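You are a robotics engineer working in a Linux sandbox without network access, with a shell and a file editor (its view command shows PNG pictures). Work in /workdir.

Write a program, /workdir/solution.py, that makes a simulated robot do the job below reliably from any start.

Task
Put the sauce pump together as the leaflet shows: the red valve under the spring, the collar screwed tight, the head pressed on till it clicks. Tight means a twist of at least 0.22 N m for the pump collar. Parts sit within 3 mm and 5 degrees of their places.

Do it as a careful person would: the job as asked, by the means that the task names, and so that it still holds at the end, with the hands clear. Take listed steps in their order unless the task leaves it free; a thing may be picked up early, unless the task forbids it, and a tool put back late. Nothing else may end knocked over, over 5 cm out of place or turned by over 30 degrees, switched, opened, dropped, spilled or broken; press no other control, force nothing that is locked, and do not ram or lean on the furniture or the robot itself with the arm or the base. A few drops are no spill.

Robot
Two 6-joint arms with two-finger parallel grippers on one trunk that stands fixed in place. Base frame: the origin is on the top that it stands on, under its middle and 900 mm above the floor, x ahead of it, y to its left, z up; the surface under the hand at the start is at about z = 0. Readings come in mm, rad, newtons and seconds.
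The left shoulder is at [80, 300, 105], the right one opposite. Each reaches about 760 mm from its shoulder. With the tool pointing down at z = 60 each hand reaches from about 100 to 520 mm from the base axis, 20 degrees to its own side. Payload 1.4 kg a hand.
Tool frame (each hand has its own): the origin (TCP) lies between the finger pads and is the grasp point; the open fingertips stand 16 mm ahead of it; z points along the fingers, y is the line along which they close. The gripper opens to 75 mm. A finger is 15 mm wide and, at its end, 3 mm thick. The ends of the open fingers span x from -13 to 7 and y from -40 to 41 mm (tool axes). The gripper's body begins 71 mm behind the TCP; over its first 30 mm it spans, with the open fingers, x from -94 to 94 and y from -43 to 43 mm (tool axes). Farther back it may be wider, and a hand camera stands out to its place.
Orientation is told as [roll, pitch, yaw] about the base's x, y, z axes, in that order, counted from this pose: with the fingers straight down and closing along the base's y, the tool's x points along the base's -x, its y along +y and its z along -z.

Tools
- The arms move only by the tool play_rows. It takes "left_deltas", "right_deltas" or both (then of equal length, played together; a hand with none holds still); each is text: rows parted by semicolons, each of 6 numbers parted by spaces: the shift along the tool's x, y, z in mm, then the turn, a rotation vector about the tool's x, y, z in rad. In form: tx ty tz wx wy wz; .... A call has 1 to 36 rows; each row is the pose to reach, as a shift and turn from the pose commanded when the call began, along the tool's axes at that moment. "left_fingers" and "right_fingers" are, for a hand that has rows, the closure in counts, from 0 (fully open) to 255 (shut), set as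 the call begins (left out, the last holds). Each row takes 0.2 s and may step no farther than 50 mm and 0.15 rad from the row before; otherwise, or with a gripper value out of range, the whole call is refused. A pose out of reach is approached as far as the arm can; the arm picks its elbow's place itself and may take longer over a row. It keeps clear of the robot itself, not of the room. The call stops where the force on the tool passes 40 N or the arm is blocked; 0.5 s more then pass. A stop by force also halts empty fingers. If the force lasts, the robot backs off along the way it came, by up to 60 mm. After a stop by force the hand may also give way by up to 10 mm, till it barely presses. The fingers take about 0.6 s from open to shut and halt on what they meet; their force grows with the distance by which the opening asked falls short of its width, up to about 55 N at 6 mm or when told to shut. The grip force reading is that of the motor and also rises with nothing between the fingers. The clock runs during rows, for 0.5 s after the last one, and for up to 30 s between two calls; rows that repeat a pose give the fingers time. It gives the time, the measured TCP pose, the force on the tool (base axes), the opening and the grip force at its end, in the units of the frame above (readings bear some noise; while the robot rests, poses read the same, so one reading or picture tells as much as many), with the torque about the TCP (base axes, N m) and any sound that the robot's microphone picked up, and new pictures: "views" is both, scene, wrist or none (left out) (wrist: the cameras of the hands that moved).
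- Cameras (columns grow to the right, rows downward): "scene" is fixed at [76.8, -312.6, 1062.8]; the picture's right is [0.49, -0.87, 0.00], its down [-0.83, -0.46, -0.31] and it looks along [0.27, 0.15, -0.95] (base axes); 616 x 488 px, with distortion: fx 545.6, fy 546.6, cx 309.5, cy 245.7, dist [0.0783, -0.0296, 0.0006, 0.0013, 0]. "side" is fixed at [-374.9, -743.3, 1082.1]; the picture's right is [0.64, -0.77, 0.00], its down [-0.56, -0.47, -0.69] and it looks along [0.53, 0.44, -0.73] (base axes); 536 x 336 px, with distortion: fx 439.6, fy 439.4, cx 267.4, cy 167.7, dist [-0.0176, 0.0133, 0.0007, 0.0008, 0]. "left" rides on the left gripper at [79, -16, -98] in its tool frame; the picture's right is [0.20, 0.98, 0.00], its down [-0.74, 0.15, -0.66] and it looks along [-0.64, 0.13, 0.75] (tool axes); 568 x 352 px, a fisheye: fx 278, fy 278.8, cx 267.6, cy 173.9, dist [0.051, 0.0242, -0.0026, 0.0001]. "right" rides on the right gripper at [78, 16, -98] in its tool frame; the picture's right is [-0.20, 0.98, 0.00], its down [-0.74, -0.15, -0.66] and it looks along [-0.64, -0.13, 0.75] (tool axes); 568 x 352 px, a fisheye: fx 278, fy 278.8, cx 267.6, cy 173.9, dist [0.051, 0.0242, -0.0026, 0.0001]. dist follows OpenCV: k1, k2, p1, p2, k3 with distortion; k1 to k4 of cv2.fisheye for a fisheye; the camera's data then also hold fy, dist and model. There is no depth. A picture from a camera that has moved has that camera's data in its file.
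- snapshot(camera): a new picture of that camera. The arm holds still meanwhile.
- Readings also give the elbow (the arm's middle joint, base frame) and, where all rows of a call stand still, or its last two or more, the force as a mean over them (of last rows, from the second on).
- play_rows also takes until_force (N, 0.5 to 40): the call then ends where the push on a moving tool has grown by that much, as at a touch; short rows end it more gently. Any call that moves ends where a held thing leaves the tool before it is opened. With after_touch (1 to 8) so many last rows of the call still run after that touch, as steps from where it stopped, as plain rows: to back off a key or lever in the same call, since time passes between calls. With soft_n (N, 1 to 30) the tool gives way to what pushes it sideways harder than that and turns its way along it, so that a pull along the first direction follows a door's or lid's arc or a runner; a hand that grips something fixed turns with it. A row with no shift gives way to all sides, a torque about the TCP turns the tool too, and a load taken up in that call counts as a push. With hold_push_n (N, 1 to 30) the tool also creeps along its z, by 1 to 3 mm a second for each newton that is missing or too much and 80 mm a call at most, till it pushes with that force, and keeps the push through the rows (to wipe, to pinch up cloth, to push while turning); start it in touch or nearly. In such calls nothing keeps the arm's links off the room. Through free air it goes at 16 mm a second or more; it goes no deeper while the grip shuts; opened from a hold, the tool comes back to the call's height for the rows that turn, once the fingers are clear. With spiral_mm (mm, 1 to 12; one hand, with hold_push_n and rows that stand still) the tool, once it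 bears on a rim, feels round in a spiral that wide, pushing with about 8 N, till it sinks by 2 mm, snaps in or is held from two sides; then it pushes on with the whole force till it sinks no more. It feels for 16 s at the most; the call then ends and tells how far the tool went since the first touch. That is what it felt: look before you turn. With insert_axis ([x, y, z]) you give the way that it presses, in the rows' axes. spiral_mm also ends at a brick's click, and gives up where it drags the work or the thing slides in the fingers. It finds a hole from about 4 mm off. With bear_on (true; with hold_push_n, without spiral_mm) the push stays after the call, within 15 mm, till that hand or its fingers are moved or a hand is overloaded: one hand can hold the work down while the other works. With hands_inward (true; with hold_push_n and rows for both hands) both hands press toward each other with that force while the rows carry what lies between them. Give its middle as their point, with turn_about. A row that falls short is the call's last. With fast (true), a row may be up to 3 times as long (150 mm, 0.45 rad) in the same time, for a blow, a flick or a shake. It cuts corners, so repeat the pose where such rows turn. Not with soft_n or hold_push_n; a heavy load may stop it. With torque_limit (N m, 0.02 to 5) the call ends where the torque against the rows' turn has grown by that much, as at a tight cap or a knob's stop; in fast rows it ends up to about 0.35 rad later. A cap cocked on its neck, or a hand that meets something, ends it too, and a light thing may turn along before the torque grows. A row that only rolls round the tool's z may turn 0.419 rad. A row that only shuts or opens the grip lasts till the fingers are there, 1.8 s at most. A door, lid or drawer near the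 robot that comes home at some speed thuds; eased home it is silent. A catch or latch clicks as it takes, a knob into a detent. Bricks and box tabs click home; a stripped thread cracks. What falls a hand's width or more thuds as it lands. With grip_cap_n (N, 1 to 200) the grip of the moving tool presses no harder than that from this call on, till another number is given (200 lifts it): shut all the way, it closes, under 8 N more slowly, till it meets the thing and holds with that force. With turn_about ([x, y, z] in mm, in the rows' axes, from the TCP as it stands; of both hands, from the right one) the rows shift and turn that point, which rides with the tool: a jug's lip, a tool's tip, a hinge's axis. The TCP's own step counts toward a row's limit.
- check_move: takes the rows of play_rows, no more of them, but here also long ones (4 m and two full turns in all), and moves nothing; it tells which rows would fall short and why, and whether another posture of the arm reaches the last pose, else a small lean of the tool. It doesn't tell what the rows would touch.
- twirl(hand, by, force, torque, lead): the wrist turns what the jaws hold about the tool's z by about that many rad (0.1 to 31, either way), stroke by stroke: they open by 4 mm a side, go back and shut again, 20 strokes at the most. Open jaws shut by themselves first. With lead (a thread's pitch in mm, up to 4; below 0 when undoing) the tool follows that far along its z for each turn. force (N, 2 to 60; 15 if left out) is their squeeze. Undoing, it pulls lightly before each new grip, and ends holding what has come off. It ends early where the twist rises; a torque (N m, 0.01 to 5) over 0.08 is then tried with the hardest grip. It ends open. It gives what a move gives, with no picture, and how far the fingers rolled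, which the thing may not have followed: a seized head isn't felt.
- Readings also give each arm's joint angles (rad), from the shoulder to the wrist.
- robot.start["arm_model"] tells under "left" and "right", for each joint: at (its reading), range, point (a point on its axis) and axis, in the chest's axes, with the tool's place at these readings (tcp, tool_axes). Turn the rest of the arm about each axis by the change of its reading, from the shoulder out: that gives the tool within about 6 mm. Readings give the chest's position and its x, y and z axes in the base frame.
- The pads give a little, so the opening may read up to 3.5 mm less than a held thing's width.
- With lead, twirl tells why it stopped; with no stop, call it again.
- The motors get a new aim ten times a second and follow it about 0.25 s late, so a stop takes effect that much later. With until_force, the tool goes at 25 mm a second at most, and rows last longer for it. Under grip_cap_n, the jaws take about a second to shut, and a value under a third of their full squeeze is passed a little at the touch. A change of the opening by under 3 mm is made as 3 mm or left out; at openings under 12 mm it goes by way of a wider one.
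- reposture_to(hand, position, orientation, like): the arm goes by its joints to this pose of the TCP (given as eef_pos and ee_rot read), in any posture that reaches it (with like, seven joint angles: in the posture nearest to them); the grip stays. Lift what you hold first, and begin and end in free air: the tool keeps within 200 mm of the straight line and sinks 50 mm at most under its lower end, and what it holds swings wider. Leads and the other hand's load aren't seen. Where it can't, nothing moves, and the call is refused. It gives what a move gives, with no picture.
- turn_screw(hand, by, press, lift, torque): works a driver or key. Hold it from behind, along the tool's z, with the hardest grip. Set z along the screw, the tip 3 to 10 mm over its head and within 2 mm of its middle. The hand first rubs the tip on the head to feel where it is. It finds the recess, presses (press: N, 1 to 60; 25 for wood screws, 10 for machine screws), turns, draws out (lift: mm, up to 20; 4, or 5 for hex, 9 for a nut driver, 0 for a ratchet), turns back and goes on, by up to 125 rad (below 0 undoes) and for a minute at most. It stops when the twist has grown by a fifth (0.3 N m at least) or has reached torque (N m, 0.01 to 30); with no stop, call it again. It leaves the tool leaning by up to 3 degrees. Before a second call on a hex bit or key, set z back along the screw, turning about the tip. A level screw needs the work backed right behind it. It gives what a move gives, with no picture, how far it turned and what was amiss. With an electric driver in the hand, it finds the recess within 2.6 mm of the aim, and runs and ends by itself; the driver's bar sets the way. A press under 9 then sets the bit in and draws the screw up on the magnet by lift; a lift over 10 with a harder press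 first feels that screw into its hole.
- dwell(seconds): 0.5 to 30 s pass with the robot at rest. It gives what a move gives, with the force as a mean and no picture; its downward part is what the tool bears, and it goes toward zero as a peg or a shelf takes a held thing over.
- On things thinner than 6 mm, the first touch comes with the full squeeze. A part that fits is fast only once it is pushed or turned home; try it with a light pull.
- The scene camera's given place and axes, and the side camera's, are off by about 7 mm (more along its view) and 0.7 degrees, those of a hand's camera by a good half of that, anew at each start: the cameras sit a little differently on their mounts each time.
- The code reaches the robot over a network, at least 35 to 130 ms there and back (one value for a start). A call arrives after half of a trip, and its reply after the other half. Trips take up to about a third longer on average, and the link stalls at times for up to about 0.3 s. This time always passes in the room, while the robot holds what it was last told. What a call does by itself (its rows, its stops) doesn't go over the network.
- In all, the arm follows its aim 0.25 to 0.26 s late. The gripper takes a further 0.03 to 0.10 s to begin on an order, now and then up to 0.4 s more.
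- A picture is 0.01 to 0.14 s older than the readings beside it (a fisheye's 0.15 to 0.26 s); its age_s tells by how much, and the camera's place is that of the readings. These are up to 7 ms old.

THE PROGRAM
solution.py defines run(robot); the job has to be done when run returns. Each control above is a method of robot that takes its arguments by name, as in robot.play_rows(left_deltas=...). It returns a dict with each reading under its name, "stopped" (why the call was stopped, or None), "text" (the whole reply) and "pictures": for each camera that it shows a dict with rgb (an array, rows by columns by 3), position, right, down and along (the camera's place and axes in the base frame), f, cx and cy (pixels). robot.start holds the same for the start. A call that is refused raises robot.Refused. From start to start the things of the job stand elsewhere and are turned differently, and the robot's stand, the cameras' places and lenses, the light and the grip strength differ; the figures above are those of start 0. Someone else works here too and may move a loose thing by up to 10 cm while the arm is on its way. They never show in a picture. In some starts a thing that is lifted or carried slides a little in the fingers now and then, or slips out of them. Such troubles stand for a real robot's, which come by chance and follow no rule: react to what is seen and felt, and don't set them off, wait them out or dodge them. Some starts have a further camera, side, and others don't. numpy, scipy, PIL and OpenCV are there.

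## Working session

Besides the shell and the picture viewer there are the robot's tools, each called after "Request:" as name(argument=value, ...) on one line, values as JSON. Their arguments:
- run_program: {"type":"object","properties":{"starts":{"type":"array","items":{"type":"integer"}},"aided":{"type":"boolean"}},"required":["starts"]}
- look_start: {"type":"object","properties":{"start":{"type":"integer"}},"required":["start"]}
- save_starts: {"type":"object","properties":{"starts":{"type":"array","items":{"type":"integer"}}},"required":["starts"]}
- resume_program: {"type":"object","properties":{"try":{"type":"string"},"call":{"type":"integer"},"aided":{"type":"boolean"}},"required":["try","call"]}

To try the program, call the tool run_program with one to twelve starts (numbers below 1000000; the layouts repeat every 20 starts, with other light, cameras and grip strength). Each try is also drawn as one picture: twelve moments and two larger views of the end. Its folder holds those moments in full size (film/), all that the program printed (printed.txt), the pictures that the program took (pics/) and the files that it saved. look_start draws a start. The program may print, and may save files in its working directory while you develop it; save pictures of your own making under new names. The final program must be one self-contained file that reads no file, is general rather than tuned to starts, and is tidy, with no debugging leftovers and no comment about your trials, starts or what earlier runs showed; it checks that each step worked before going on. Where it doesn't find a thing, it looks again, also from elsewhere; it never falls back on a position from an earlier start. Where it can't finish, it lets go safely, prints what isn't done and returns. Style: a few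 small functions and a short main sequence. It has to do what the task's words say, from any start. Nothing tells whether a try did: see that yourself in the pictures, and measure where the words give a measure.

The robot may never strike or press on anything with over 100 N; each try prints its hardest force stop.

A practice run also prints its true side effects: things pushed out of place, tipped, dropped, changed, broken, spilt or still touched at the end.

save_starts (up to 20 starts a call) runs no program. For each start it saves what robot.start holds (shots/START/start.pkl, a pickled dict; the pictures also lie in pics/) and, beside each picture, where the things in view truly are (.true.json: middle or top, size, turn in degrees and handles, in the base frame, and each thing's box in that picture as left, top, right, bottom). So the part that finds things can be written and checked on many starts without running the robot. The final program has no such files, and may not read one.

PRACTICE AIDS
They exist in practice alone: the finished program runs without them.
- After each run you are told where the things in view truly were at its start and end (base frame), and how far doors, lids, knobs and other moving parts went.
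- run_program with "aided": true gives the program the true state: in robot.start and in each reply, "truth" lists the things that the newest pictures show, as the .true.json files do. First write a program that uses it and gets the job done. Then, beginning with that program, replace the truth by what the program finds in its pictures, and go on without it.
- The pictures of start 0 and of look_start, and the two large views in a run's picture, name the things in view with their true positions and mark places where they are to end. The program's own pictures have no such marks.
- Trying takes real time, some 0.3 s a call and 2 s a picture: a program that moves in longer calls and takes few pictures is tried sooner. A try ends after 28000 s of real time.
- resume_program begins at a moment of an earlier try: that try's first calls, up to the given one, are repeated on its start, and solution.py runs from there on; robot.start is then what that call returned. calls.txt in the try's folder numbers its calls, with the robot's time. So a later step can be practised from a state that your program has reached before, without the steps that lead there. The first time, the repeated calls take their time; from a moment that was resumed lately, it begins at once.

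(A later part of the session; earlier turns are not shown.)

```bash
cd /workdir; ls; wc -l src/*.py *.py; cat runs/009_start6/printed.txt | cut -c1-260 | head -120
```

```text
__pycache__
dev.py
exp.py
fit0.py
free.pkl
lib0.py
mont.py
old
pics
plot.py
runs
shots
solution.py
src
start0
t_cal.py
t_cal2.py
t_fix.py
t_free.py
t_plan.py
t_prof.py
t_reg.py
tbl.py
tbl.txt
v
  332 src/a_core.py
  190 src/b_shapes.py
   91 src/c_see.py
   97 src/d_calib.py
  118 src/e_plan.py
   44 src/f_job.py
   31 dev.py
   72 exp.py
   25 fit0.py
  121 lib0.py
   11 mont.py
   14 plot.py
   28 solution.py
   22 t_cal.py
   31 t_cal2.py
   16 t_fix.py
   40 t_free.py
   10 t_plan.py
   18 t_prof.py
   18 t_reg.py
    9 tbl.py
 1338 total
[-2.49 -1.9   0.  ]
calls 37
lid right score 14.1 lean 25 h 24 cpu 0.8
  grip 1.4 #48 [284.44 -13.86  44.75] F [1.  2.  0.3] T [-0.14 -0.08  0.  ] op 35.6 | 
  above #61 [ 390.25 -164.91  151.01] F [ 2.2  1.5 -0.7] T [0.05 0.   0.03] op 35.6 | 
   ('lid', [392.0, -165.0, 133.0], 12.0, 1, [119.0, 147.0]) ('crock', [395.0, -165.0, 62.0], 13.0, 0, [12.0, 112.0])
  down z 97.3 low 93.0 #62 [ 385.76 -168.65  142.08] F [-2.2 -0.7 -3. ] T [ 0.04 -0.05  0.01] op 35.6 | stopped in row 6 (right hand): the force on the tool changed by as much as was asked; the commanded pose now lies on the row's line, as far along as the too
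  spiral z 96.0 #63 [ 388.44 -167.42  140.68] F [-1.3  0.1  2.9] T [-0.2   0.1  -0.04] op 35.6 | the right tool went since the first touch: [3.5, 1.2, -0.9] stopped in row 4 (right hand): it sank and bears again, or is held from two sides; the commanded pose i
  open #65 [ 388.57 -167.36  140.73] F [-1.6 -0.9  0.3] T [ 0.   -0.04  0.  ] op 53.6 | 
   ('lid', [390.0, -166.0, 122.0], 12.0, 3, [106.0, 139.0]) ('crock', [395.0, -165.0, 62.0], 13.0, 0, [12.0, 112.0])
barrel right score 15.5 lean 35 h 92 cpu 0.5
  grip 1.2 #82 [378.43  -5.62 109.43] F [ 0.6  0.6 -0.5] T [-0.04 -0.01 -0.03] op 32.9 | 
  above #91 [ 388.81 -165.27  233.21] F [-1.4 -1.2 -2.3] T [-0.01  0.06  0.01] op 32.9 | 
   ('barrel', [394.0, -164.0, 186.0], -77.0, 1, [137.0, 234.0]) ('crock', [395.0, -165.0, 62.0], 13.0, 0, [12.0, 112.0])
  down z 112.4 low 39.3 #92 [ 387.73 -166.89  221.88] F [-1.3 -0.8 -3.9] T [ 0.03 -0.05 -0.02] op 32.9 | stopped in row 7 (right hand): the force on the tool changed by as much as was asked; the commanded pose now lies on the row's line, as far along as the to
  open #94 [ 389.4  -166.17  224.96] F [-1.9 -1.5 -0.2] T [0.03 0.02 0.02] op 52.9 | 
   ('barrel', [391.0, -166.0, 173.0], -77.0, 1, [125.0, 222.0]) ('crock', [395.0, -165.0, 62.0], 13.0, 0, [12.0, 112.0])
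valve right score 13.5 lean 25 h 17 cpu 0.3
  grip 0.8 #111 [444.71 -43.47  35.69] F [0.5 0.3 0.6] T [ 0.01  0.02 -0.02] op 19.1 | 
  above #124 [ 388.77 -165.59  171.73] F [ 5.5 -1.1 26.7] T [ 0.36  1.32 -0.01] op 19.1 | 
   ('valve', [402.0, -162.0, 169.0], 102.0, 15, [158.0, 180.0]) ('crock', [395.0, -165.0, 62.0], 13.0, 0, [12.0, 112.0])
  down z 143.0 low 121.5 #125 [ 408.82 -157.82  177.08] F [0.9 0.1 7.5] T [ 0.02  0.33 -0.05] op 19.1 | stopped in row 5 (right hand): the force on the tool changed by as much as was asked; the commanded pose now lies on the row's line, as far along as the too
  spiral z 132.6 #126 [ 406.68 -157.68  166.33] F [1.3 0.2 0.8] T [0.04 0.14 0.03] op 19.1 | the right tool went since the first touch: [-2.8, -0.1, -11.4] stopped in row 4 (right hand): it sank and bears again, or is held from two sides; the commanded pose is
  on z 135.0 #127 [ 417.91 -152.59  168.01] F [2.  0.2 1.7] T [0.05 0.16 0.03] op 19.1 | stopped in row 4 (right hand): the force on the tool changed by as much as was asked; the commanded pose now lies on the row's line, as far along as the tool got
  open #129 [ 418.   -152.26  168.27] F [-0.4 -0.2 -0.4] T [ 0.03 -0.01  0.01] op 39.1 | heard: thud
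   ('valve', [426.0, -151.0, 30.0], 101.0, 0, [22.0, 38.0]) ('crock', [395.0, -165.0, 62.0], 13.0, 0, [12.0, 112.0])
spring right score 13.5 lean 25 h 36 cpu 0.4
  grip 1.1 #146 [ 236.49 -311.21   54.08] F [-1.3  0.6  2.1] T [-0.01  0.    0.03] op 17.9 | 
  above #159 [ 387.1  -167.03  183.95] F [1.7 1.4 1.3] T [-0.01  0.02  0.02] op 17.9 | 
   ('spring', [392.0, -166.0, 166.0], 113.0, 1, [143.0, 190.0]) ('crock', [395.0, -165.0, 62.0], 13.0, 0, [12.0, 112.0])
  down z 110.5 low 103.1 #160 [ 393.48 -164.66  164.43] F [-1.2 -0.8 -0.9] T [-0.01  0.    0.02] op 17.9 | stopped in row 11 (right hand): the force on the tool changed by as much as was asked; the commanded pose now lies on the row's line, as far along as the
  open #162 [ 393.25 -164.83  164.15] F [-0.2 -0.7  0. ] T [-0.01  0.    0.  ] op 38.0 | 
   ('spring', [400.0, -202.0, 31.0], -80.0, 90, [18.0, 44.0]) ('crock', [395.0, -165.0, 62.0], 13.0, 0, [12.0, 112.0])
plunger right score 16.0 lean 25 h 58 cpu 0.3
  grip 1.6 #179 [ 401.27 -297.5    76.92] F [ 1.6 -0.2  1.4] T [0.01 0.03 0.01] op 10.8 | 
  above #191 [ 387.69 -169.3   209.49] F [-0.8 -1.4 -2.1] T [ 0.01  0.02 -0.03] op 10.6 | 
   ('plunger', [393.0, -164.0, 191.0], -77.0, 1, [144.0, 239.0]) ('crock', [395.0, -165.0, 62.0], 13.0, 0, [12.0, 112.0])
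  down z 110.6 low 97.0 #192 [ 383.96 -170.58  187.1 ] F [-1.6  0.1 -0.4] T [ 0.03  0.01 -0.01] op 10.6 | stopped in row 11 (right hand): the force on the tool changed by as much as was asked; the commanded pose now lies on the row's line, as far along as the 
  open #194 [ 385.31 -170.41  188.2 ] F [1.4 1.2 0.8] T [ 0.05  0.05 -0.02] op 29.7 | 
   ('plunger', [388.0, -164.0, 170.0], -79.0, 0, [122.0, 217.0]) ('crock', [395.0, -165.0, 62.0], 13.0, 0, [12.0, 112.0])
```

```bash
cd /workdir; cat src/a_core.py
```

```text
"""Puts the sauce pump together: lid, barrel, valve, spring, plunger, collar, two rings and the head.

Lengths are in mm and angles in rad. A pose is a 4x4 matrix in the base frame; most helpers also take stacks of them.
"""
import itertools
from dataclasses import dataclass, field, replace
from functools import cached_property

import cv2
import numpy as np
from numpy.linalg import inv, norm
from scipy.spatial import ConvexHull
from scipy.spatial.transform import Rotation

X, Y, Z = np.eye(3)
DEG = np.pi / 180


class Trouble(Exception):
    """A step did not work out."""


# ---------------------------------------------------------------- geometry

def shift(vector):
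    vector = np.asarray(vector, float)
    pose = np.tile(np.eye(4), vector.shape[:-1] + (1, 1))
    pose[..., :3, 3] = vector
    return pose


def turn(axis, angle):
    vector = np.asarray(angle, float)[..., None] * axis
    pose = shift(0 * vector)
    pose[..., :3, :3] = Rotation.from_rotvec(vector.reshape(-1, 3)).as_matrix().reshape(vector.shape + (3,))
    return pose


def from_row(row):
    """The pose for a shift and a rotation vector."""
    return shift(row[..., :3]) @ turn(row[..., 3:], 1.0)


def to_row(pose):
    return np.concatenate([pose[..., :3, 3], Rotation.from_matrix(pose[..., :3, :3]).as_rotvec()], -1)


def place(pose):
    return pose[..., :3, 3]


def yaw(pose):
    return np.arctan2(pose[..., 1, 0], pose[..., 0, 0])


def tilt(pose):
    return np.arccos(np.clip(pose[..., 2, 2], -1, 1))


def apply(pose, points):
    return points @ np.swapaxes(pose[..., :3, :3], -1, -2) + pose[..., None, :3, 3]


def unit(vector):
    return vector / np.maximum(norm(vector, axis=-1, keepdims=True), 1e-9)


def wrap(angle, period=2 * np.pi):
    return (angle + period / 2) % period - period / 2


def grid(*values):
    return [mesh.ravel() for mesh in np.meshgrid(*values, indexing="ij")]


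def robust_step(residuals, x, rounds=8):
    """Improves x, whose prior is the unit normal, by one linearisation; residuals well over 0.5 count as outliers."""
    here = residuals(x)
    slopes = np.transpose([(residuals(x + 1e-3 * axis) - here) / 1e-3 for axis in np.eye(len(x))])
    step = 0 * x
    for _ in range(rounds):
        weighted = slopes.T * (1 / (1 + ((here + slopes @ step) / 0.5) ** 2))
        step = -np.linalg.solve(weighted @ slopes + np.eye(len(x)), weighted @ here + x)
    return x + step


def tool_pose(position, heading, lean, roll=0.0):
    """The fingers point down, swung by lean towards the compass direction heading."""
    return shift(position) @ turn(Z, heading) @ turn(Y, np.pi - lean) @ turn(Z, roll)


# ---------------------------------------------------------------- kinematics

SIDES = {"left": 1, "right": -1}
LOWEST = np.array([-2.58, -1.535, 0.035, -1.535, 0.035, -2.059])
HIGHEST = np.array([2.58, 2.059, 3.054, 1.535, 3.106, 2.059])
BACKLASH = np.array([0.04, 0.03, 0, 0.1, 0.18, 0.18]) * DEG
UPPER_ARM, FOREARM, WRIST, HAND = np.array([[0, 0, 264], [-60, 0, 245], [0, 0, 73.7], [44, 0, 166.5]])


def links(side, joints):
    """Frames of shoulder, elbow, forearm's end, wrist and tool; side is 1 for the left arm and -1 for the right."""
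    q = np.moveaxis(joints, -1, 0)
    shoulder = shift([60, 300 * side, 105]) @ turn(Z, -side * q[0]) @ shift(20 * X) @ turn(Y, q[1])
    elbow = shoulder @ shift(UPPER_ARM) @ turn(Y, q[2])
    forearm = elbow @ shift(FOREARM) @ turn(Y, q[3])
    wrist = forearm @ shift(WRIST) @ turn(X, side * (np.pi / 2 - q[4]))
    return shoulder, elbow, forearm, wrist, wrist @ turn(Z, -side * q[5]) @ shift(HAND)


def solve_joints(side, tool):
    """Inverse kinematics; NaN where the arm is too short."""
    wrist = place(tool @ shift(-HAND)) - [60, 300 * side, 105]
    heading = np.arctan2(wrist[..., 1], wrist[..., 0])
    axes = turn(Z, -heading) @ tool
    pitch = np.arctan2(axes[..., 0, 2], axes[..., 2, 2]) % (2 * np.pi)
    out = norm(wrist[..., :2], axis=-1) - 20 - WRIST[2] * np.sin(pitch)
    up = wrist[..., 2] - WRIST[2] * np.cos(pitch)
    a, b, crank = norm(UPPER_ARM), norm(FOREARM), np.arctan2(FOREARM[0], FOREARM[2])
    cosine = (out ** 2 + up ** 2 - a * a - b * b) / (2 * a * b)
    bend = np.arccos(np.where(abs(cosine) <= 1, cosine, np.nan))
    shoulder = np.arctan2(out, up) - np.arctan2(b * np.sin(bend), a + b * cosine)
    return np.stack([-side * heading, shoulder, bend - crank, pitch - shoulder - bend + crank,
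                     np.pi / 2 + side * np.arcsin(np.clip(axes[..., 1, 2], -1, 1)),
                     -side * np.arctan2(axes[..., 1, 0], axes[..., 1, 1])], -1)


# ---------------------------------------------------------------- cameras

def camera_pose(picture):
    pose = shift(picture["position"])
    pose[:3, :3] = Rotation.from_matrix(np.transpose([picture[key] for key in ("right", "down", "along")])).as_matrix()
    return pose


@dataclass(eq=False)
class View:
    """A picture with its camera's pose and with the joints, tool poses and openings of both arms at that moment."""
    camera: str
    picture: dict
    pose: np.ndarray
    joints: dict
    hands: dict
    maps: dict = field(default_factory=dict)

    def project(self, points, pose=None):
        pose = self.pose if pose is None else pose
        x, y, z = np.moveaxis((points - place(pose)) @ pose[:3, :3], -1, 0)
        lens = self.picture
        if lens["model"] == "fisheye":
            radius = np.hypot(x, y) + 1e-9
            angle = np.minimum(np.arctan2(radius, z), 1.6)
            scale = angle * np.polyval([*lens["dist"][3::-1], 1], angle ** 2) / radius
            u, v = x * scale, y * scale
        else:
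            k1, k2, p1, p2, k3 = lens["dist"]
            x, y = x / np.maximum(z, 1), y / np.maximum(z, 1)
            square = np.minimum(x * x + y * y, 1.5)
            scale = np.polyval([k3, k2, k1, 1], square)
            u = x * scale + 2 * p1 * x * y + p2 * (square + 2 * x * x)
            v = y * scale + 2 * p2 * x * y + p1 * (square + 2 * y * y)
        return np.stack([lens["f"] * u + lens["cx"], lens["fy"] * v + lens["cy"]], -1)

    def rays(self, pixels):
        """Unit directions in the camera's frame."""
        lens = self.picture
        matrix = np.array([[lens["f"], 0, lens["cx"]], [0, lens["fy"], lens["cy"]], [0, 0, 1]])
        undistort = cv2.fisheye.undistortPoints if lens["model"] == "fisheye" else cv2.undistortPoints
        flat = undistort(np.array(pixels, float).reshape(-1, 1, 2), matrix, np.array(lens["dist"], float))[:, 0]
        return unit(np.c_[flat, np.ones(len(flat))])


def sample(image, pixels):
    """Interpolated values; NaN outside the picture."""
    flat = np.ascontiguousarray(pixels, np.float32).reshape(-1, 2)
    rows = np.resize(flat, (len(flat) // 512 + 1, 512, 2))
    values = cv2.remap(image, rows, None, cv2.INTER_LINEAR, borderValue=[np.nan] * 4)
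    return values.reshape(-1, *image.shape[2:])[:len(flat)].reshape(pixels.shape[:-1] + image.shape[2:])


def pixels_across(view, points, outwards, along, pose=None):
    """Pixels of edge points, and the edge's unit normals in the picture on the side that outwards points to."""
    pixels, out, ahead = (view.project(points + 0.2 * step, pose) for step in (0, outwards, along))
    normals = unit(ahead - pixels)[..., ::-1] * [1, -1]
    return pixels, normals * np.where(((out - pixels) * normals).sum(-1, keepdims=True) < 0, -1, 1)


def strongest_step(strength, offsets, spread):
    """For each row of edge strengths: the offset of the best peak near zero, and that peak's height."""
    strength = np.nan_to_num(strength)
    before, here, after = strength[:, :-2], strength[:, 1:-1], strength[:, 2:]
    peaks = np.where((here >= before) & (here > after) & (before != 0) & (after != 0), np.maximum(here, 0), 0)
    best = np.arange(len(peaks)), (np.sqrt(peaks) * np.exp(-0.5 * (offsets[1:-1] / spread) ** 2)).argmax(1)
    bulge = np.minimum(before[best] - 2 * here[best] + after[best], -1e-9)
    fraction = np.clip(0.5 * (before[best] - after[best]) / bulge, -0.5, 0.5)
    return offsets[1:-1][best[1]] + fraction * (offsets[1] - offsets[0]), peaks[best]


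# ---------------------------------------------------------------- arms

class ArmModel:
    """How an arm and its camera truly lie at given readings.

    The error holds 6 joint offsets, 6 numbers for the camera's mount, the shoulder's sag and a shift of the base."""

    def __init__(self, side, mount, error):
        self.side, self.mount, self.error = side, mount @ from_row(error[6:12]), error
        home = solve_joints(side, tool_pose([400, 297 * side, 130], 0, 0))
        wrong, right = place(links(side, np.array([home + self.offsets(home), home]))[-1])
        self.base = shift(error[13:] + right - wrong)

    def offsets(self, joints):
        return self.error[:6] + (self.error[12] + 0.002) * (np.sin(joints[..., 1:2]) - 0.3) * np.eye(6)[1]

    def links(self, joints):
        return [self.base @ link for link in links(self.side, joints + self.offsets(joints))]

    def tool(self, joints):
        return self.links(joints)[-1]

    def solve(self, tool):
        joints = solve_joints(self.side, inv(self.base) @ tool)
        return joints - self.offsets(joints - self.error[:6])


def room(joints):
    """How far these joints are from the nearest limit."""
    return np.nan_to_num(np.minimum(joints - LOWEST, HIGHEST - joints).min(-1), nan=-9)


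class Arm:
    """One arm: its readings, and moves to true poses."""

    def __init__(self, rig, name, side):
        self.rig, self.name, self.side = rig, name, side
        self.slack, self.read_joints = np.zeros(6), solve_joints(side, self.read_pose())
        self.drawn_mount = inv(self.read_pose()) @ camera_pose(rig.robot.start["pictures"][name])
        self.model = ArmModel(side, self.drawn_mount, np.zeros(16))

    def reading(self, key):
        return np.array(self.rig.reply[f"{self.name}_{key}"])

    def read_pose(self):
        roll, pitch, heading = self.reading("ee_rot")
        return shift(self.reading("eef_pos")) @ turn(Z, heading) @ turn(Y, pitch) @ turn(X, roll) @ turn(Y, np.pi)

    def update(self):
        joints = solve_joints(self.side, self.read_pose())
        self.slack = np.clip(self.slack + joints - self.read_joints, -BACKLASH, BACKLASH)
        self.read_joints = joints

    def joints(self):
        return self.read_joints - self.slack

    def pose(self):
        return self.model.tool(self.joints())

    def opening(self):
        return float(self.reading("opening"))

    def rows(self, path):
        """Text rows that lead through these joints."""
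        read = links(self.side, path + self.slack)[-1]
        return ";".join(" ".join(f"{value:.4f}" for value in row) for row in to_row(inv(self.read_pose()) @ read))

    def play(self, path, opening=None, **options):
        options[self.name + "_deltas"] = self.rows(np.asarray(path))
        if opening is not None:
            options[self.name + "_fingers"] = int(round(255 * (1 - opening / 75)))
        return self.rig.call("play_rows", **options)

    def between(self, start, end, step=40.0):
        """Evenly spaced joints after start, up to end, close enough to be rows."""
        tools = links(self.side, np.linspace(start, end, 9))[-1]
        moves = to_row(inv(tools[:-1]) @ tools[1:])
        count = 8 * max(norm(moves[:, :3], axis=1).max() / step, norm(moves[:, 3:], axis=1).max() / 0.12)
        return np.linspace(start, end, int(count) + 2)[1:]

    def swing(self, *waypoints, **options):
        """Goes through these joints."""
        corners = [self.joints(), *waypoints]
        path = np.vstack([self.between(a, b) for a, b in zip(corners, corners[1:])] + [corners[-1]])
        for begin in range(0, len(path), 36):
            reply = self.play(path[begin:begin + 36], **options)
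            if reply["stopped"]:
                raise Trouble(f"the {self.name} arm was stopped on its way: {reply['stopped']}")

    def line(self, goal, step=15.0):
        """Joints along the straight way to a tool pose."""
        start = self.pose()
        move = to_row(inv(start) @ goal)
        count = min(35, int(max(norm(move[:3]) / step, norm(move[3:]) / 0.1)) + 1)
        path = self.model.solve(start @ from_row(np.linspace(0, 1, count + 1)[1:, None] * move))
        if np.isnan(path).any():
            raise Trouble(f"a place is out of the {self.name} arm's reach")
        return path

    def slide(self, goal, step=15.0, **options):
        return self.play(self.line(goal, step), **options)

    def grip(self, opening, **options):
        return self.play([self.joints()] * 4, opening, **options)


class Rig:
    """The robot with its newest readings."""

    def __init__(self, robot):
        self.robot, self.reply = robot, robot.start
        self.arms = {name: Arm(self, name, side) for name, side in SIDES.items()}
        self.scene_error = np.zeros(6)

    def call(self, control, **options):
        try:
            self.reply = getattr(self.robot, control)(**options)
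        except self.robot.Refused as refusal:
            raise Trouble(f"{control} was refused: {refusal}") from refusal
        for arm in self.arms.values():
            arm.update()
        return self.reply

    def look(self, camera):
        picture = self.robot.snapshot(camera=camera)["pictures"][camera]
        if camera in self.arms:
            pose = self.arms[camera].pose() @ self.arms[camera].model.mount
        else:
            pose = camera_pose(picture) @ from_row(self.scene_error)
        return View(camera, picture, pose, {name: arm.joints() for name, arm in self.arms.items()},
                    {name: (arm.pose(), arm.opening()) for name, arm in self.arms.items()})

    def other(self, arm):
        return self.arms["right" if arm.name == "left" else "left"]
```

```bash
cd /workdir; cat src/b_shapes.py src/c_see.py
```

```text
# ---------------------------------------------------------------- shapes

class Solid:
    """The convex hull of some corners, with points spread along its edges."""

    def __init__(self, corners, colour=None):
        self.corners, self.colour = np.array(corners, float), colour
        self.centre = self.corners.mean(0)
        self.radius = norm(self.corners - self.centre, axis=1).max()
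        hull = ConvexHull(self.corners)
        self.planes, normals, samples = np.unique(hull.equations.round(5), axis=0), hull.equations[:, :3], []
        for face, k in zip(*np.nonzero(hull.neighbors > np.arange(len(normals))[:, None])):
            other = hull.neighbors[face, k]
            if normals[face] @ normals[other] < 0.9999:
                a, b = self.corners[np.delete(hull.simplices[face], k)]
                count = int(norm(b - a) / max(3, self.radius / 12)) + 1
                samples += [(a + (i + 0.5) / count * (b - a), (b - a) / count, normals[face], normals[other])
                            for i in range(count)]
        self.points, self.along, *self.faces = np.moveaxis(np.array(samples), 1, 0)

    @cached_property
    def skin(self):
        """Points spread over the surface."""
        spacing, triangles = np.clip(self.radius / 9, 4, 14), self.corners[ConvexHull(self.corners).simplices]
        shares = np.array([(a, b, 24 - a - b) for a in range(25) for b in range(25 - a)]) / 24
        points = np.vstack([self.corners, *(shares @ triangles)])
        return points[np.unique(np.round(points / spacing), axis=0, return_index=True)[1]]

    def moved(self, pose):
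        return Solid(apply(pose, self.corners), self.colour)

    def distance(self, points):
        """From outside a lower bound; negative inside."""
        distance = norm(points - self.centre, axis=-1) - self.radius
        near = distance < 30
        distance[near] = (points[near] @ self.planes[:, :3].T + self.planes[:, 3]).max(-1)
        return distance

    def hides(self, eye, points, depth=1.0):
        """Whether the line from the eye to each point, drawn out by depth, passes through the solid."""
        height = eye @ self.planes[:, :3].T + self.planes[:, 3] + 0.05
        slope = (points - eye) @ self.planes[:, :3].T + 1e-12
        enter = np.where(slope < 0, -height / slope, 0).max(-1)
        return np.maximum(enter, 0) < np.where(slope > 0, -height / slope, depth).min(-1).clip(None, depth)


def slab(width, depth, corner, low, high, colour=None):
    """An upright block with rounded corners."""
    angles = (np.arange(32) + 0.5) * np.pi / 16
    round_ = np.c_[np.cos(angles), np.sin(angles)]
    rim = np.sign(round_) * [width / 2 - corner, depth / 2 - corner] + 1.002 * corner * round_
    return Solid([(*point, z) for point in rim for z in (low, high)], colour)


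def disc(width, low, high, colour=None):
    return slab(width, width, width / 2, low, high, colour)


def box(x, y, z, colour=None):
    return Solid(list(itertools.product(x, y, z)), colour)


@dataclass(eq=False)
class Thing:
    name: str
    solids: list
    pose: np.ndarray = None
    berth: float = 1.0  # how wide a berth it is given, compared with other things

    def outline(self, poses, eye):
        """Where the coloured solids end as seen from the eye, for a stack of poses: for each colour the index of
        the pose and, in the thing's frame, the points, the outward directions and the steps along the edge."""
        eyes, found = place(inv(poses) @ shift(eye)), {}
        for solid in (solid for solid in self.solids if solid.colour):
            facing = [eyes @ normals.T > (normals * solid.points).sum(1) for normals in solid.faces]
            index, k = np.nonzero(facing[0] != facing[1])
            for other in (other for other in self.solids if other is not solid):
                shown = ~other.hides(eyes[index], solid.points[k], 9 if other.colour == solid.colour else 1)
                index, k = index[shown], k[shown]
            found.setdefault(solid.colour, []).append((index, solid.points[k], sum(solid.faces)[k], solid.along[k]))
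        return {colour: [np.concatenate(column) for column in zip(*pieces)] for colour, pieces in found.items()}

    def hides(self, eye, points):
        eye, points = place(inv(self.pose) @ shift(eye)), apply(inv(self.pose), points)
        return np.any([solid.hides(eye, points) for solid in self.solids], axis=0)

    def distance(self, points):
        local = apply(inv(self.pose), points)
        return np.min([solid.distance(local) for solid in self.solids], axis=0)

    def at(self, pose):
        return replace(self, pose=pose)


def clearance(movers, obstacles, enough=12.0):
    """The narrowest gap, counted in berths, for each pose in the movers' stacks of poses."""
    gaps = np.full(len(movers[0].pose), enough)
    pieces = [(mover.pose, solid) for mover in movers for solid in mover.solids]
    centres = np.array([place(poses @ shift(solid.centre)) for poses, solid in pieces])
    for obstacle in obstacles:
        for (poses, solid), distance in zip(pieces, obstacle.distance(centres)):
            near = (distance - solid.radius < gaps * obstacle.berth) & (gaps > 0)
            if near.any():
                gap = obstacle.distance(apply(poses[near], solid.skin)).min(-1) / obstacle.berth
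                gaps[near] = np.minimum(gaps[near], gap)
    return gaps


FINGER = np.array([(5.94, 0, 14.53), (5.94, 2.6, 14.53), (-6.11, 0, 14.53), (-6.11, 2.6, 14.53), (-18.63, 0, 0.53),
                   (-18.63, 4, 0.53), (6.57, 6.93, -12.85), (7.23, 16.75, -38), (7.3, 0, -57), (7.3, 16.75, -57),
                   (-66, 0, -57), (-66, 9, -57)])
FINGERS = [Solid(FINGER), Solid(FINGER * [1, -1, 1])]
PALM = box((-76, 26), (-46, 46), (-82, -57))
BODY = [disc(62, -135, -80).moved(shift(-44 * X)),
        box((-20, 70), (-22, 22), (-112, -88)), box((58, 98), (-36, 36), (-122, -80)),
        box((-80, -8), (-42, 42), (-200, -130))]


def hand(tool, opening):
    fingers = [Thing("finger", [finger], tool @ shift(sign * opening / 2 * Y)) for finger, sign in zip(FINGERS, (1, -1))]
    return fingers + [Thing("palm", [PALM], tool), Thing("body", BODY, tool)]


def hands(view):
    """What of the grippers can get in a picture's way."""
    pieces = [(name, piece) for name in SIDES for piece in hand(*view.hands[name])]
    return [piece for name, piece in pieces if (name, piece.name) != (view.camera, "body")]


def limbs(arm, joints, opening):
    """The arm from the elbow on, as things."""
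    _, elbow, forearm, _, tool = arm.model.links(joints)
    return hand(tool, opening) + [Thing("forearm", FOREARM_SOLIDS, elbow), Thing("wrist", WRIST_SOLIDS, forearm)]


FOREARM_SOLIDS = [box((-95, -25), (-35, 35), (-30, 245))]
WRIST_SOLIDS = [box((-38, 38), (-42, 42), (-35, 100))]
UPPER_ARM_SOLIDS = [box((-42, 42), (-48, 48), (-40, 305))]

BOARD_TOP = 12.0
BOARD = [slab(260, 620, 14, 0, BOARD_TOP, "blue")]
PLUNGER_SOCKET = np.array([75, -125, BOARD_TOP])


def fixtures(board):
    """What stands fast: the top, the board with its sockets, the robot's feet, and room for what is behind the board."""
    leaflet = Solid([(x, y, z) for x, z in ((168, 0), (320, 270), (420, 270), (420, 0)) for y in (-15, 470)])
    printer = Solid([(x, y, z) for x, z in ((165, 0), (165, 35), (205, 110), (400, 110), (400, 0)) for y in (-175, -15)])
    behind = [leaflet, printer, box((150, 400), (-620, -250), (0, 190)), box((-60, 160), (-560, -330), (0, 75)),
              box((10, 135), (322, 550), (0, 105)), box((110, 400), (440, 800), (0, 330))]
    sockets = [disc(width, 0, height).moved(shift([x, y, BOARD_TOP]))
               for x, y, width, height in ((75, -125, 30, 8), (75, 125, 38, 16), (75, -200, 10, 14))]
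    feet = [disc(width, 0, height).moved(shift([x, y, 0]))
            for x, y, width, height in ((0, 0, 110, 600), (60, 300, 110, 150), (60, -300, 110, 150))]
    return [Thing("top", [box((-300, 900), (-900, 900), (-50, 0))], np.eye(4), 0.3), replace(board, berth=0.3),
            Thing("behind", behind, board.pose), Thing("sockets", sockets, board.pose), Thing("feet", feet, np.eye(4))]


@dataclass(eq=False)
class Part(Thing):
    """A part of the pump; its frame lies in the middle of its underside. Heights on the pump count from the
    crock's underside, and the crock's label and the head's spout point along x."""
    grips: tuple = ()  # where it can be held: height and width, best first
    turns: int = 24  # in how many positions about its axis it is the same
    mouth: float = 0.0  # its height on the pump where it starts to go in
    free: float = 0.0  # the height from which it can be let go
    seat: float = 0.0  # its height when home
    reversible: bool = False
    peg: bool = False  # it goes into a hole that the fingers cannot follow it into


def pump_parts():
    spout = disc(9.5, 0, 62, "brown").moved(shift(16 * Z) @ turn(Y, 90 * DEG))
    ring = dict(solids=[disc(24, 0, 12, "yellow")], grips=((11, 24), (13, 24), (6, 24)), reversible=True)
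    parts = [
        Part("crock", [slab(112, 112, 10, 0, 100, "cream")], turns=1),
        Part("lid", [slab(114, 114, 10, 7, 10, "grey"), slab(100, 100, 8, 0, 7), disc(36, 10, 26)],
             grips=((22, 36), (24, 36)), turns=4, mouth=100, free=93, seat=93),
        Part("barrel", [disc(28, 0, 88, "white"), disc(35, 88, 96, "white")],
             grips=((92, 35), (68, 28), (50, 28), (32, 28)), mouth=119, free=103, seat=31, peg=True),
        Part("valve", [disc(21, 0, 16, "red")], grips=((17, 21), (15, 21), (8, 21)), mouth=127, free=123, seat=35, peg=True,
             reversible=True),
        Part("spring", [disc(20, 0, 46, "steel")], grips=((36, 20), (25, 20)), mouth=127, free=117, seat=51, peg=True, reversible=True),
        Part("plunger", [disc(21, 0, 16, "black"), disc(12, 16, 85), disc(6.5, 85, 95)],
             grips=((58, 12), (72, 12)), mouth=127, free=105, seat=97, peg=True),
        Part("collar", [disc(46, 0, 26, "black")], grips=((17, 46), (21, 46), (13, 46)), mouth=166, free=119, seat=106),
        Part("first ring", **ring, mouth=192, free=178, seat=132),
        Part("second ring", **ring, mouth=192, free=178, seat=144),
        Part("head", [disc(34, 0, 24, "brown"), spout], grips=((14, 34), (18, 34)), turns=1, mouth=192, free=182, seat=182)]
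    return {part.name: part for part in parts}
# ---------------------------------------------------------------- seeing

def ramp(value, low, high):
    return np.clip((value - low) / (high - low), 0, 1)


def likeness(view, colour):
    """For each pixel, from 0 to 1, how well it could be a surface of that colour."""
    if colour not in view.maps:
        red, green, blue = np.moveaxis(cv2.GaussianBlur(view.picture["rgb"].astype(np.float32), (0, 0), 0.7) + 6, -1, 0)
        view.maps[colour] = ramp(np.log(blue / red), 0.0, 0.35).astype(np.float32)
    return view.maps[colour]


def shown(view, points, covers):
    """Whether the points lie in the picture with none of the covers before them."""
    pixels, (rows, columns, _) = view.project(points), view.picture["rgb"].shape
    inside = (pixels > 3).all(-1) & (pixels < [columns - 4, rows - 4]).all(-1)
    for cover in covers + hands(view):
        inside[inside] = ~cover.hides(place(view.pose), points[inside])
    return inside


def edge_matches(view, thing, covers, spread):
    """Looks for a thing's outline within about spread mm of where it is expected. Returns the points in the thing's
    frame, the edge's normals in the picture, how far along them each edge was found, and weights."""
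    matches = [(np.zeros((0, 3)), np.zeros((0, 2)), np.zeros(0), np.zeros(0))]
    image = view.maps.setdefault("linear", (view.picture["rgb"].astype(np.float32) / 255) ** 1.5)
    for colour, (_, local, outwards, along) in thing.outline(thing.pose[None], place(view.pose)).items():
        points, outwards, along = apply(thing.pose, local), outwards @ thing.pose[:3, :3].T, along @ thing.pose[:3, :3].T
        kept = shown(view, points, covers) & shown(view, points + 1.5 * unit(outwards), covers)
        if kept.sum() < 3:
            continue
        pixels, normals = pixels_across(view, points[kept], outwards[kept], unit(along[kept]))
        reach = max(1.5, spread * view.picture["f"] / np.median(norm(points[kept] - place(view.pose), axis=1)))
        offsets = np.arange(-2 * reach - 2, 2 * reach + 2.1, 0.5)
        lines = pixels[:, None] + offsets[:, None] * normals[:, None]
        beside = normals[:, None, ::-1] * [1, -1]
        profiles = sum(sample(image, lines + k * beside) for k in (-1, 0, 1)) / 3
        step = (sample(likeness(view, colour), lines - 2 * normals[:, None])
                - sample(likeness(view, colour), lines + 2 * normals[:, None]))
        change = norm(np.gradient(profiles, axis=1), axis=-1) / (norm(profiles, axis=-1) + 0.3)
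        found, strength = strongest_step(change * (ramp(step, 0.05, 0.6) + 1e-3), offsets, reach)
        matches.append((local[kept], normals, (pixels * normals).sum(1) + found, ramp(strength, 0.003, 0.03) / reach))
    return [np.concatenate(column) for column in zip(*matches)]


def edge_errors(view, match, pose, camera=None):
    points, normals, found, weights = match
    return weights * ((view.project(apply(pose, points), camera) * normals).sum(-1) - found)


def contrast(views, thing, poses, moves, covers, band):
    """For each pose and each move of it: how well the outline parts the thing's colour from other colours."""
    total, length = np.zeros((len(poses), len(moves))), np.zeros((len(poses), 1))
    for view in views:
        centre = place(poses).mean(0)
        scale = view.picture["f"] / norm(centre - place(view.pose))
        for colour, (index, *edge) in thing.outline(poses, place(view.pose)).items():
            points, outwards, along = (np.einsum("nab,nb->na", poses[index, :3, :3], column) for column in edge)
            points += place(poses)[index]
            kept = shown(view, points, covers)
            index, points, outwards, along = index[kept], points[kept], outwards[kept], along[kept]
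            pixels, normals = pixels_across(view, points, outwards, unit(along))
            slopes = np.stack([view.project(points + axis) - pixels for axis in (X, Y, Z)], 1)
            weights = norm(np.einsum("na,nab->nb", along, slopes), axis=1)
            moved = (pixels[:, None] + moves @ slopes).astype(np.float32)
            aside = (max(1.2, band * scale) * normals[:, None]).astype(np.float32)
            steps = np.nan_to_num(sample(likeness(view, colour), moved - aside) - sample(likeness(view, colour), moved + aside))
            gather = (index == np.arange(len(poses))[:, None]) * weights
            total, length = total + gather @ steps, length + gather.sum(1, keepdims=True)
    return total / (length + 0.1 * length.max() + 5)


def best_pose(views, thing, poses, reach, step, covers=()):
    """The best of these poses, each tried on a level grid around its place; and its contrast."""
    across = np.arange(-reach, reach + 0.1, step)
    moves = np.transpose(grid(across, across, [0]))
    scores = contrast(views, thing, poses, moves, list(covers), 0.7 * step)
    pose, move = np.unravel_index(scores.argmax(), scores.shape)
    return shift(moves[move]) @ poses[pose], scores.max()


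def find_board(scene):
    board = Thing("board", BOARD, shift([330, 0, 0]))
    board.pose = max((best_pose([scene], board, shift([[0, y, 0]]) @ board.pose, 100, 10) for y in range(-400, 401, 200)),
                     key=lambda result: result[1])[0]
    board.pose, score = best_pose([scene], board, board.pose @ turn(Z, np.arange(-10, 11) * DEG), 21, 3)
    if score < 0.3:
        raise Trouble("the board is not in sight")
    return board
```

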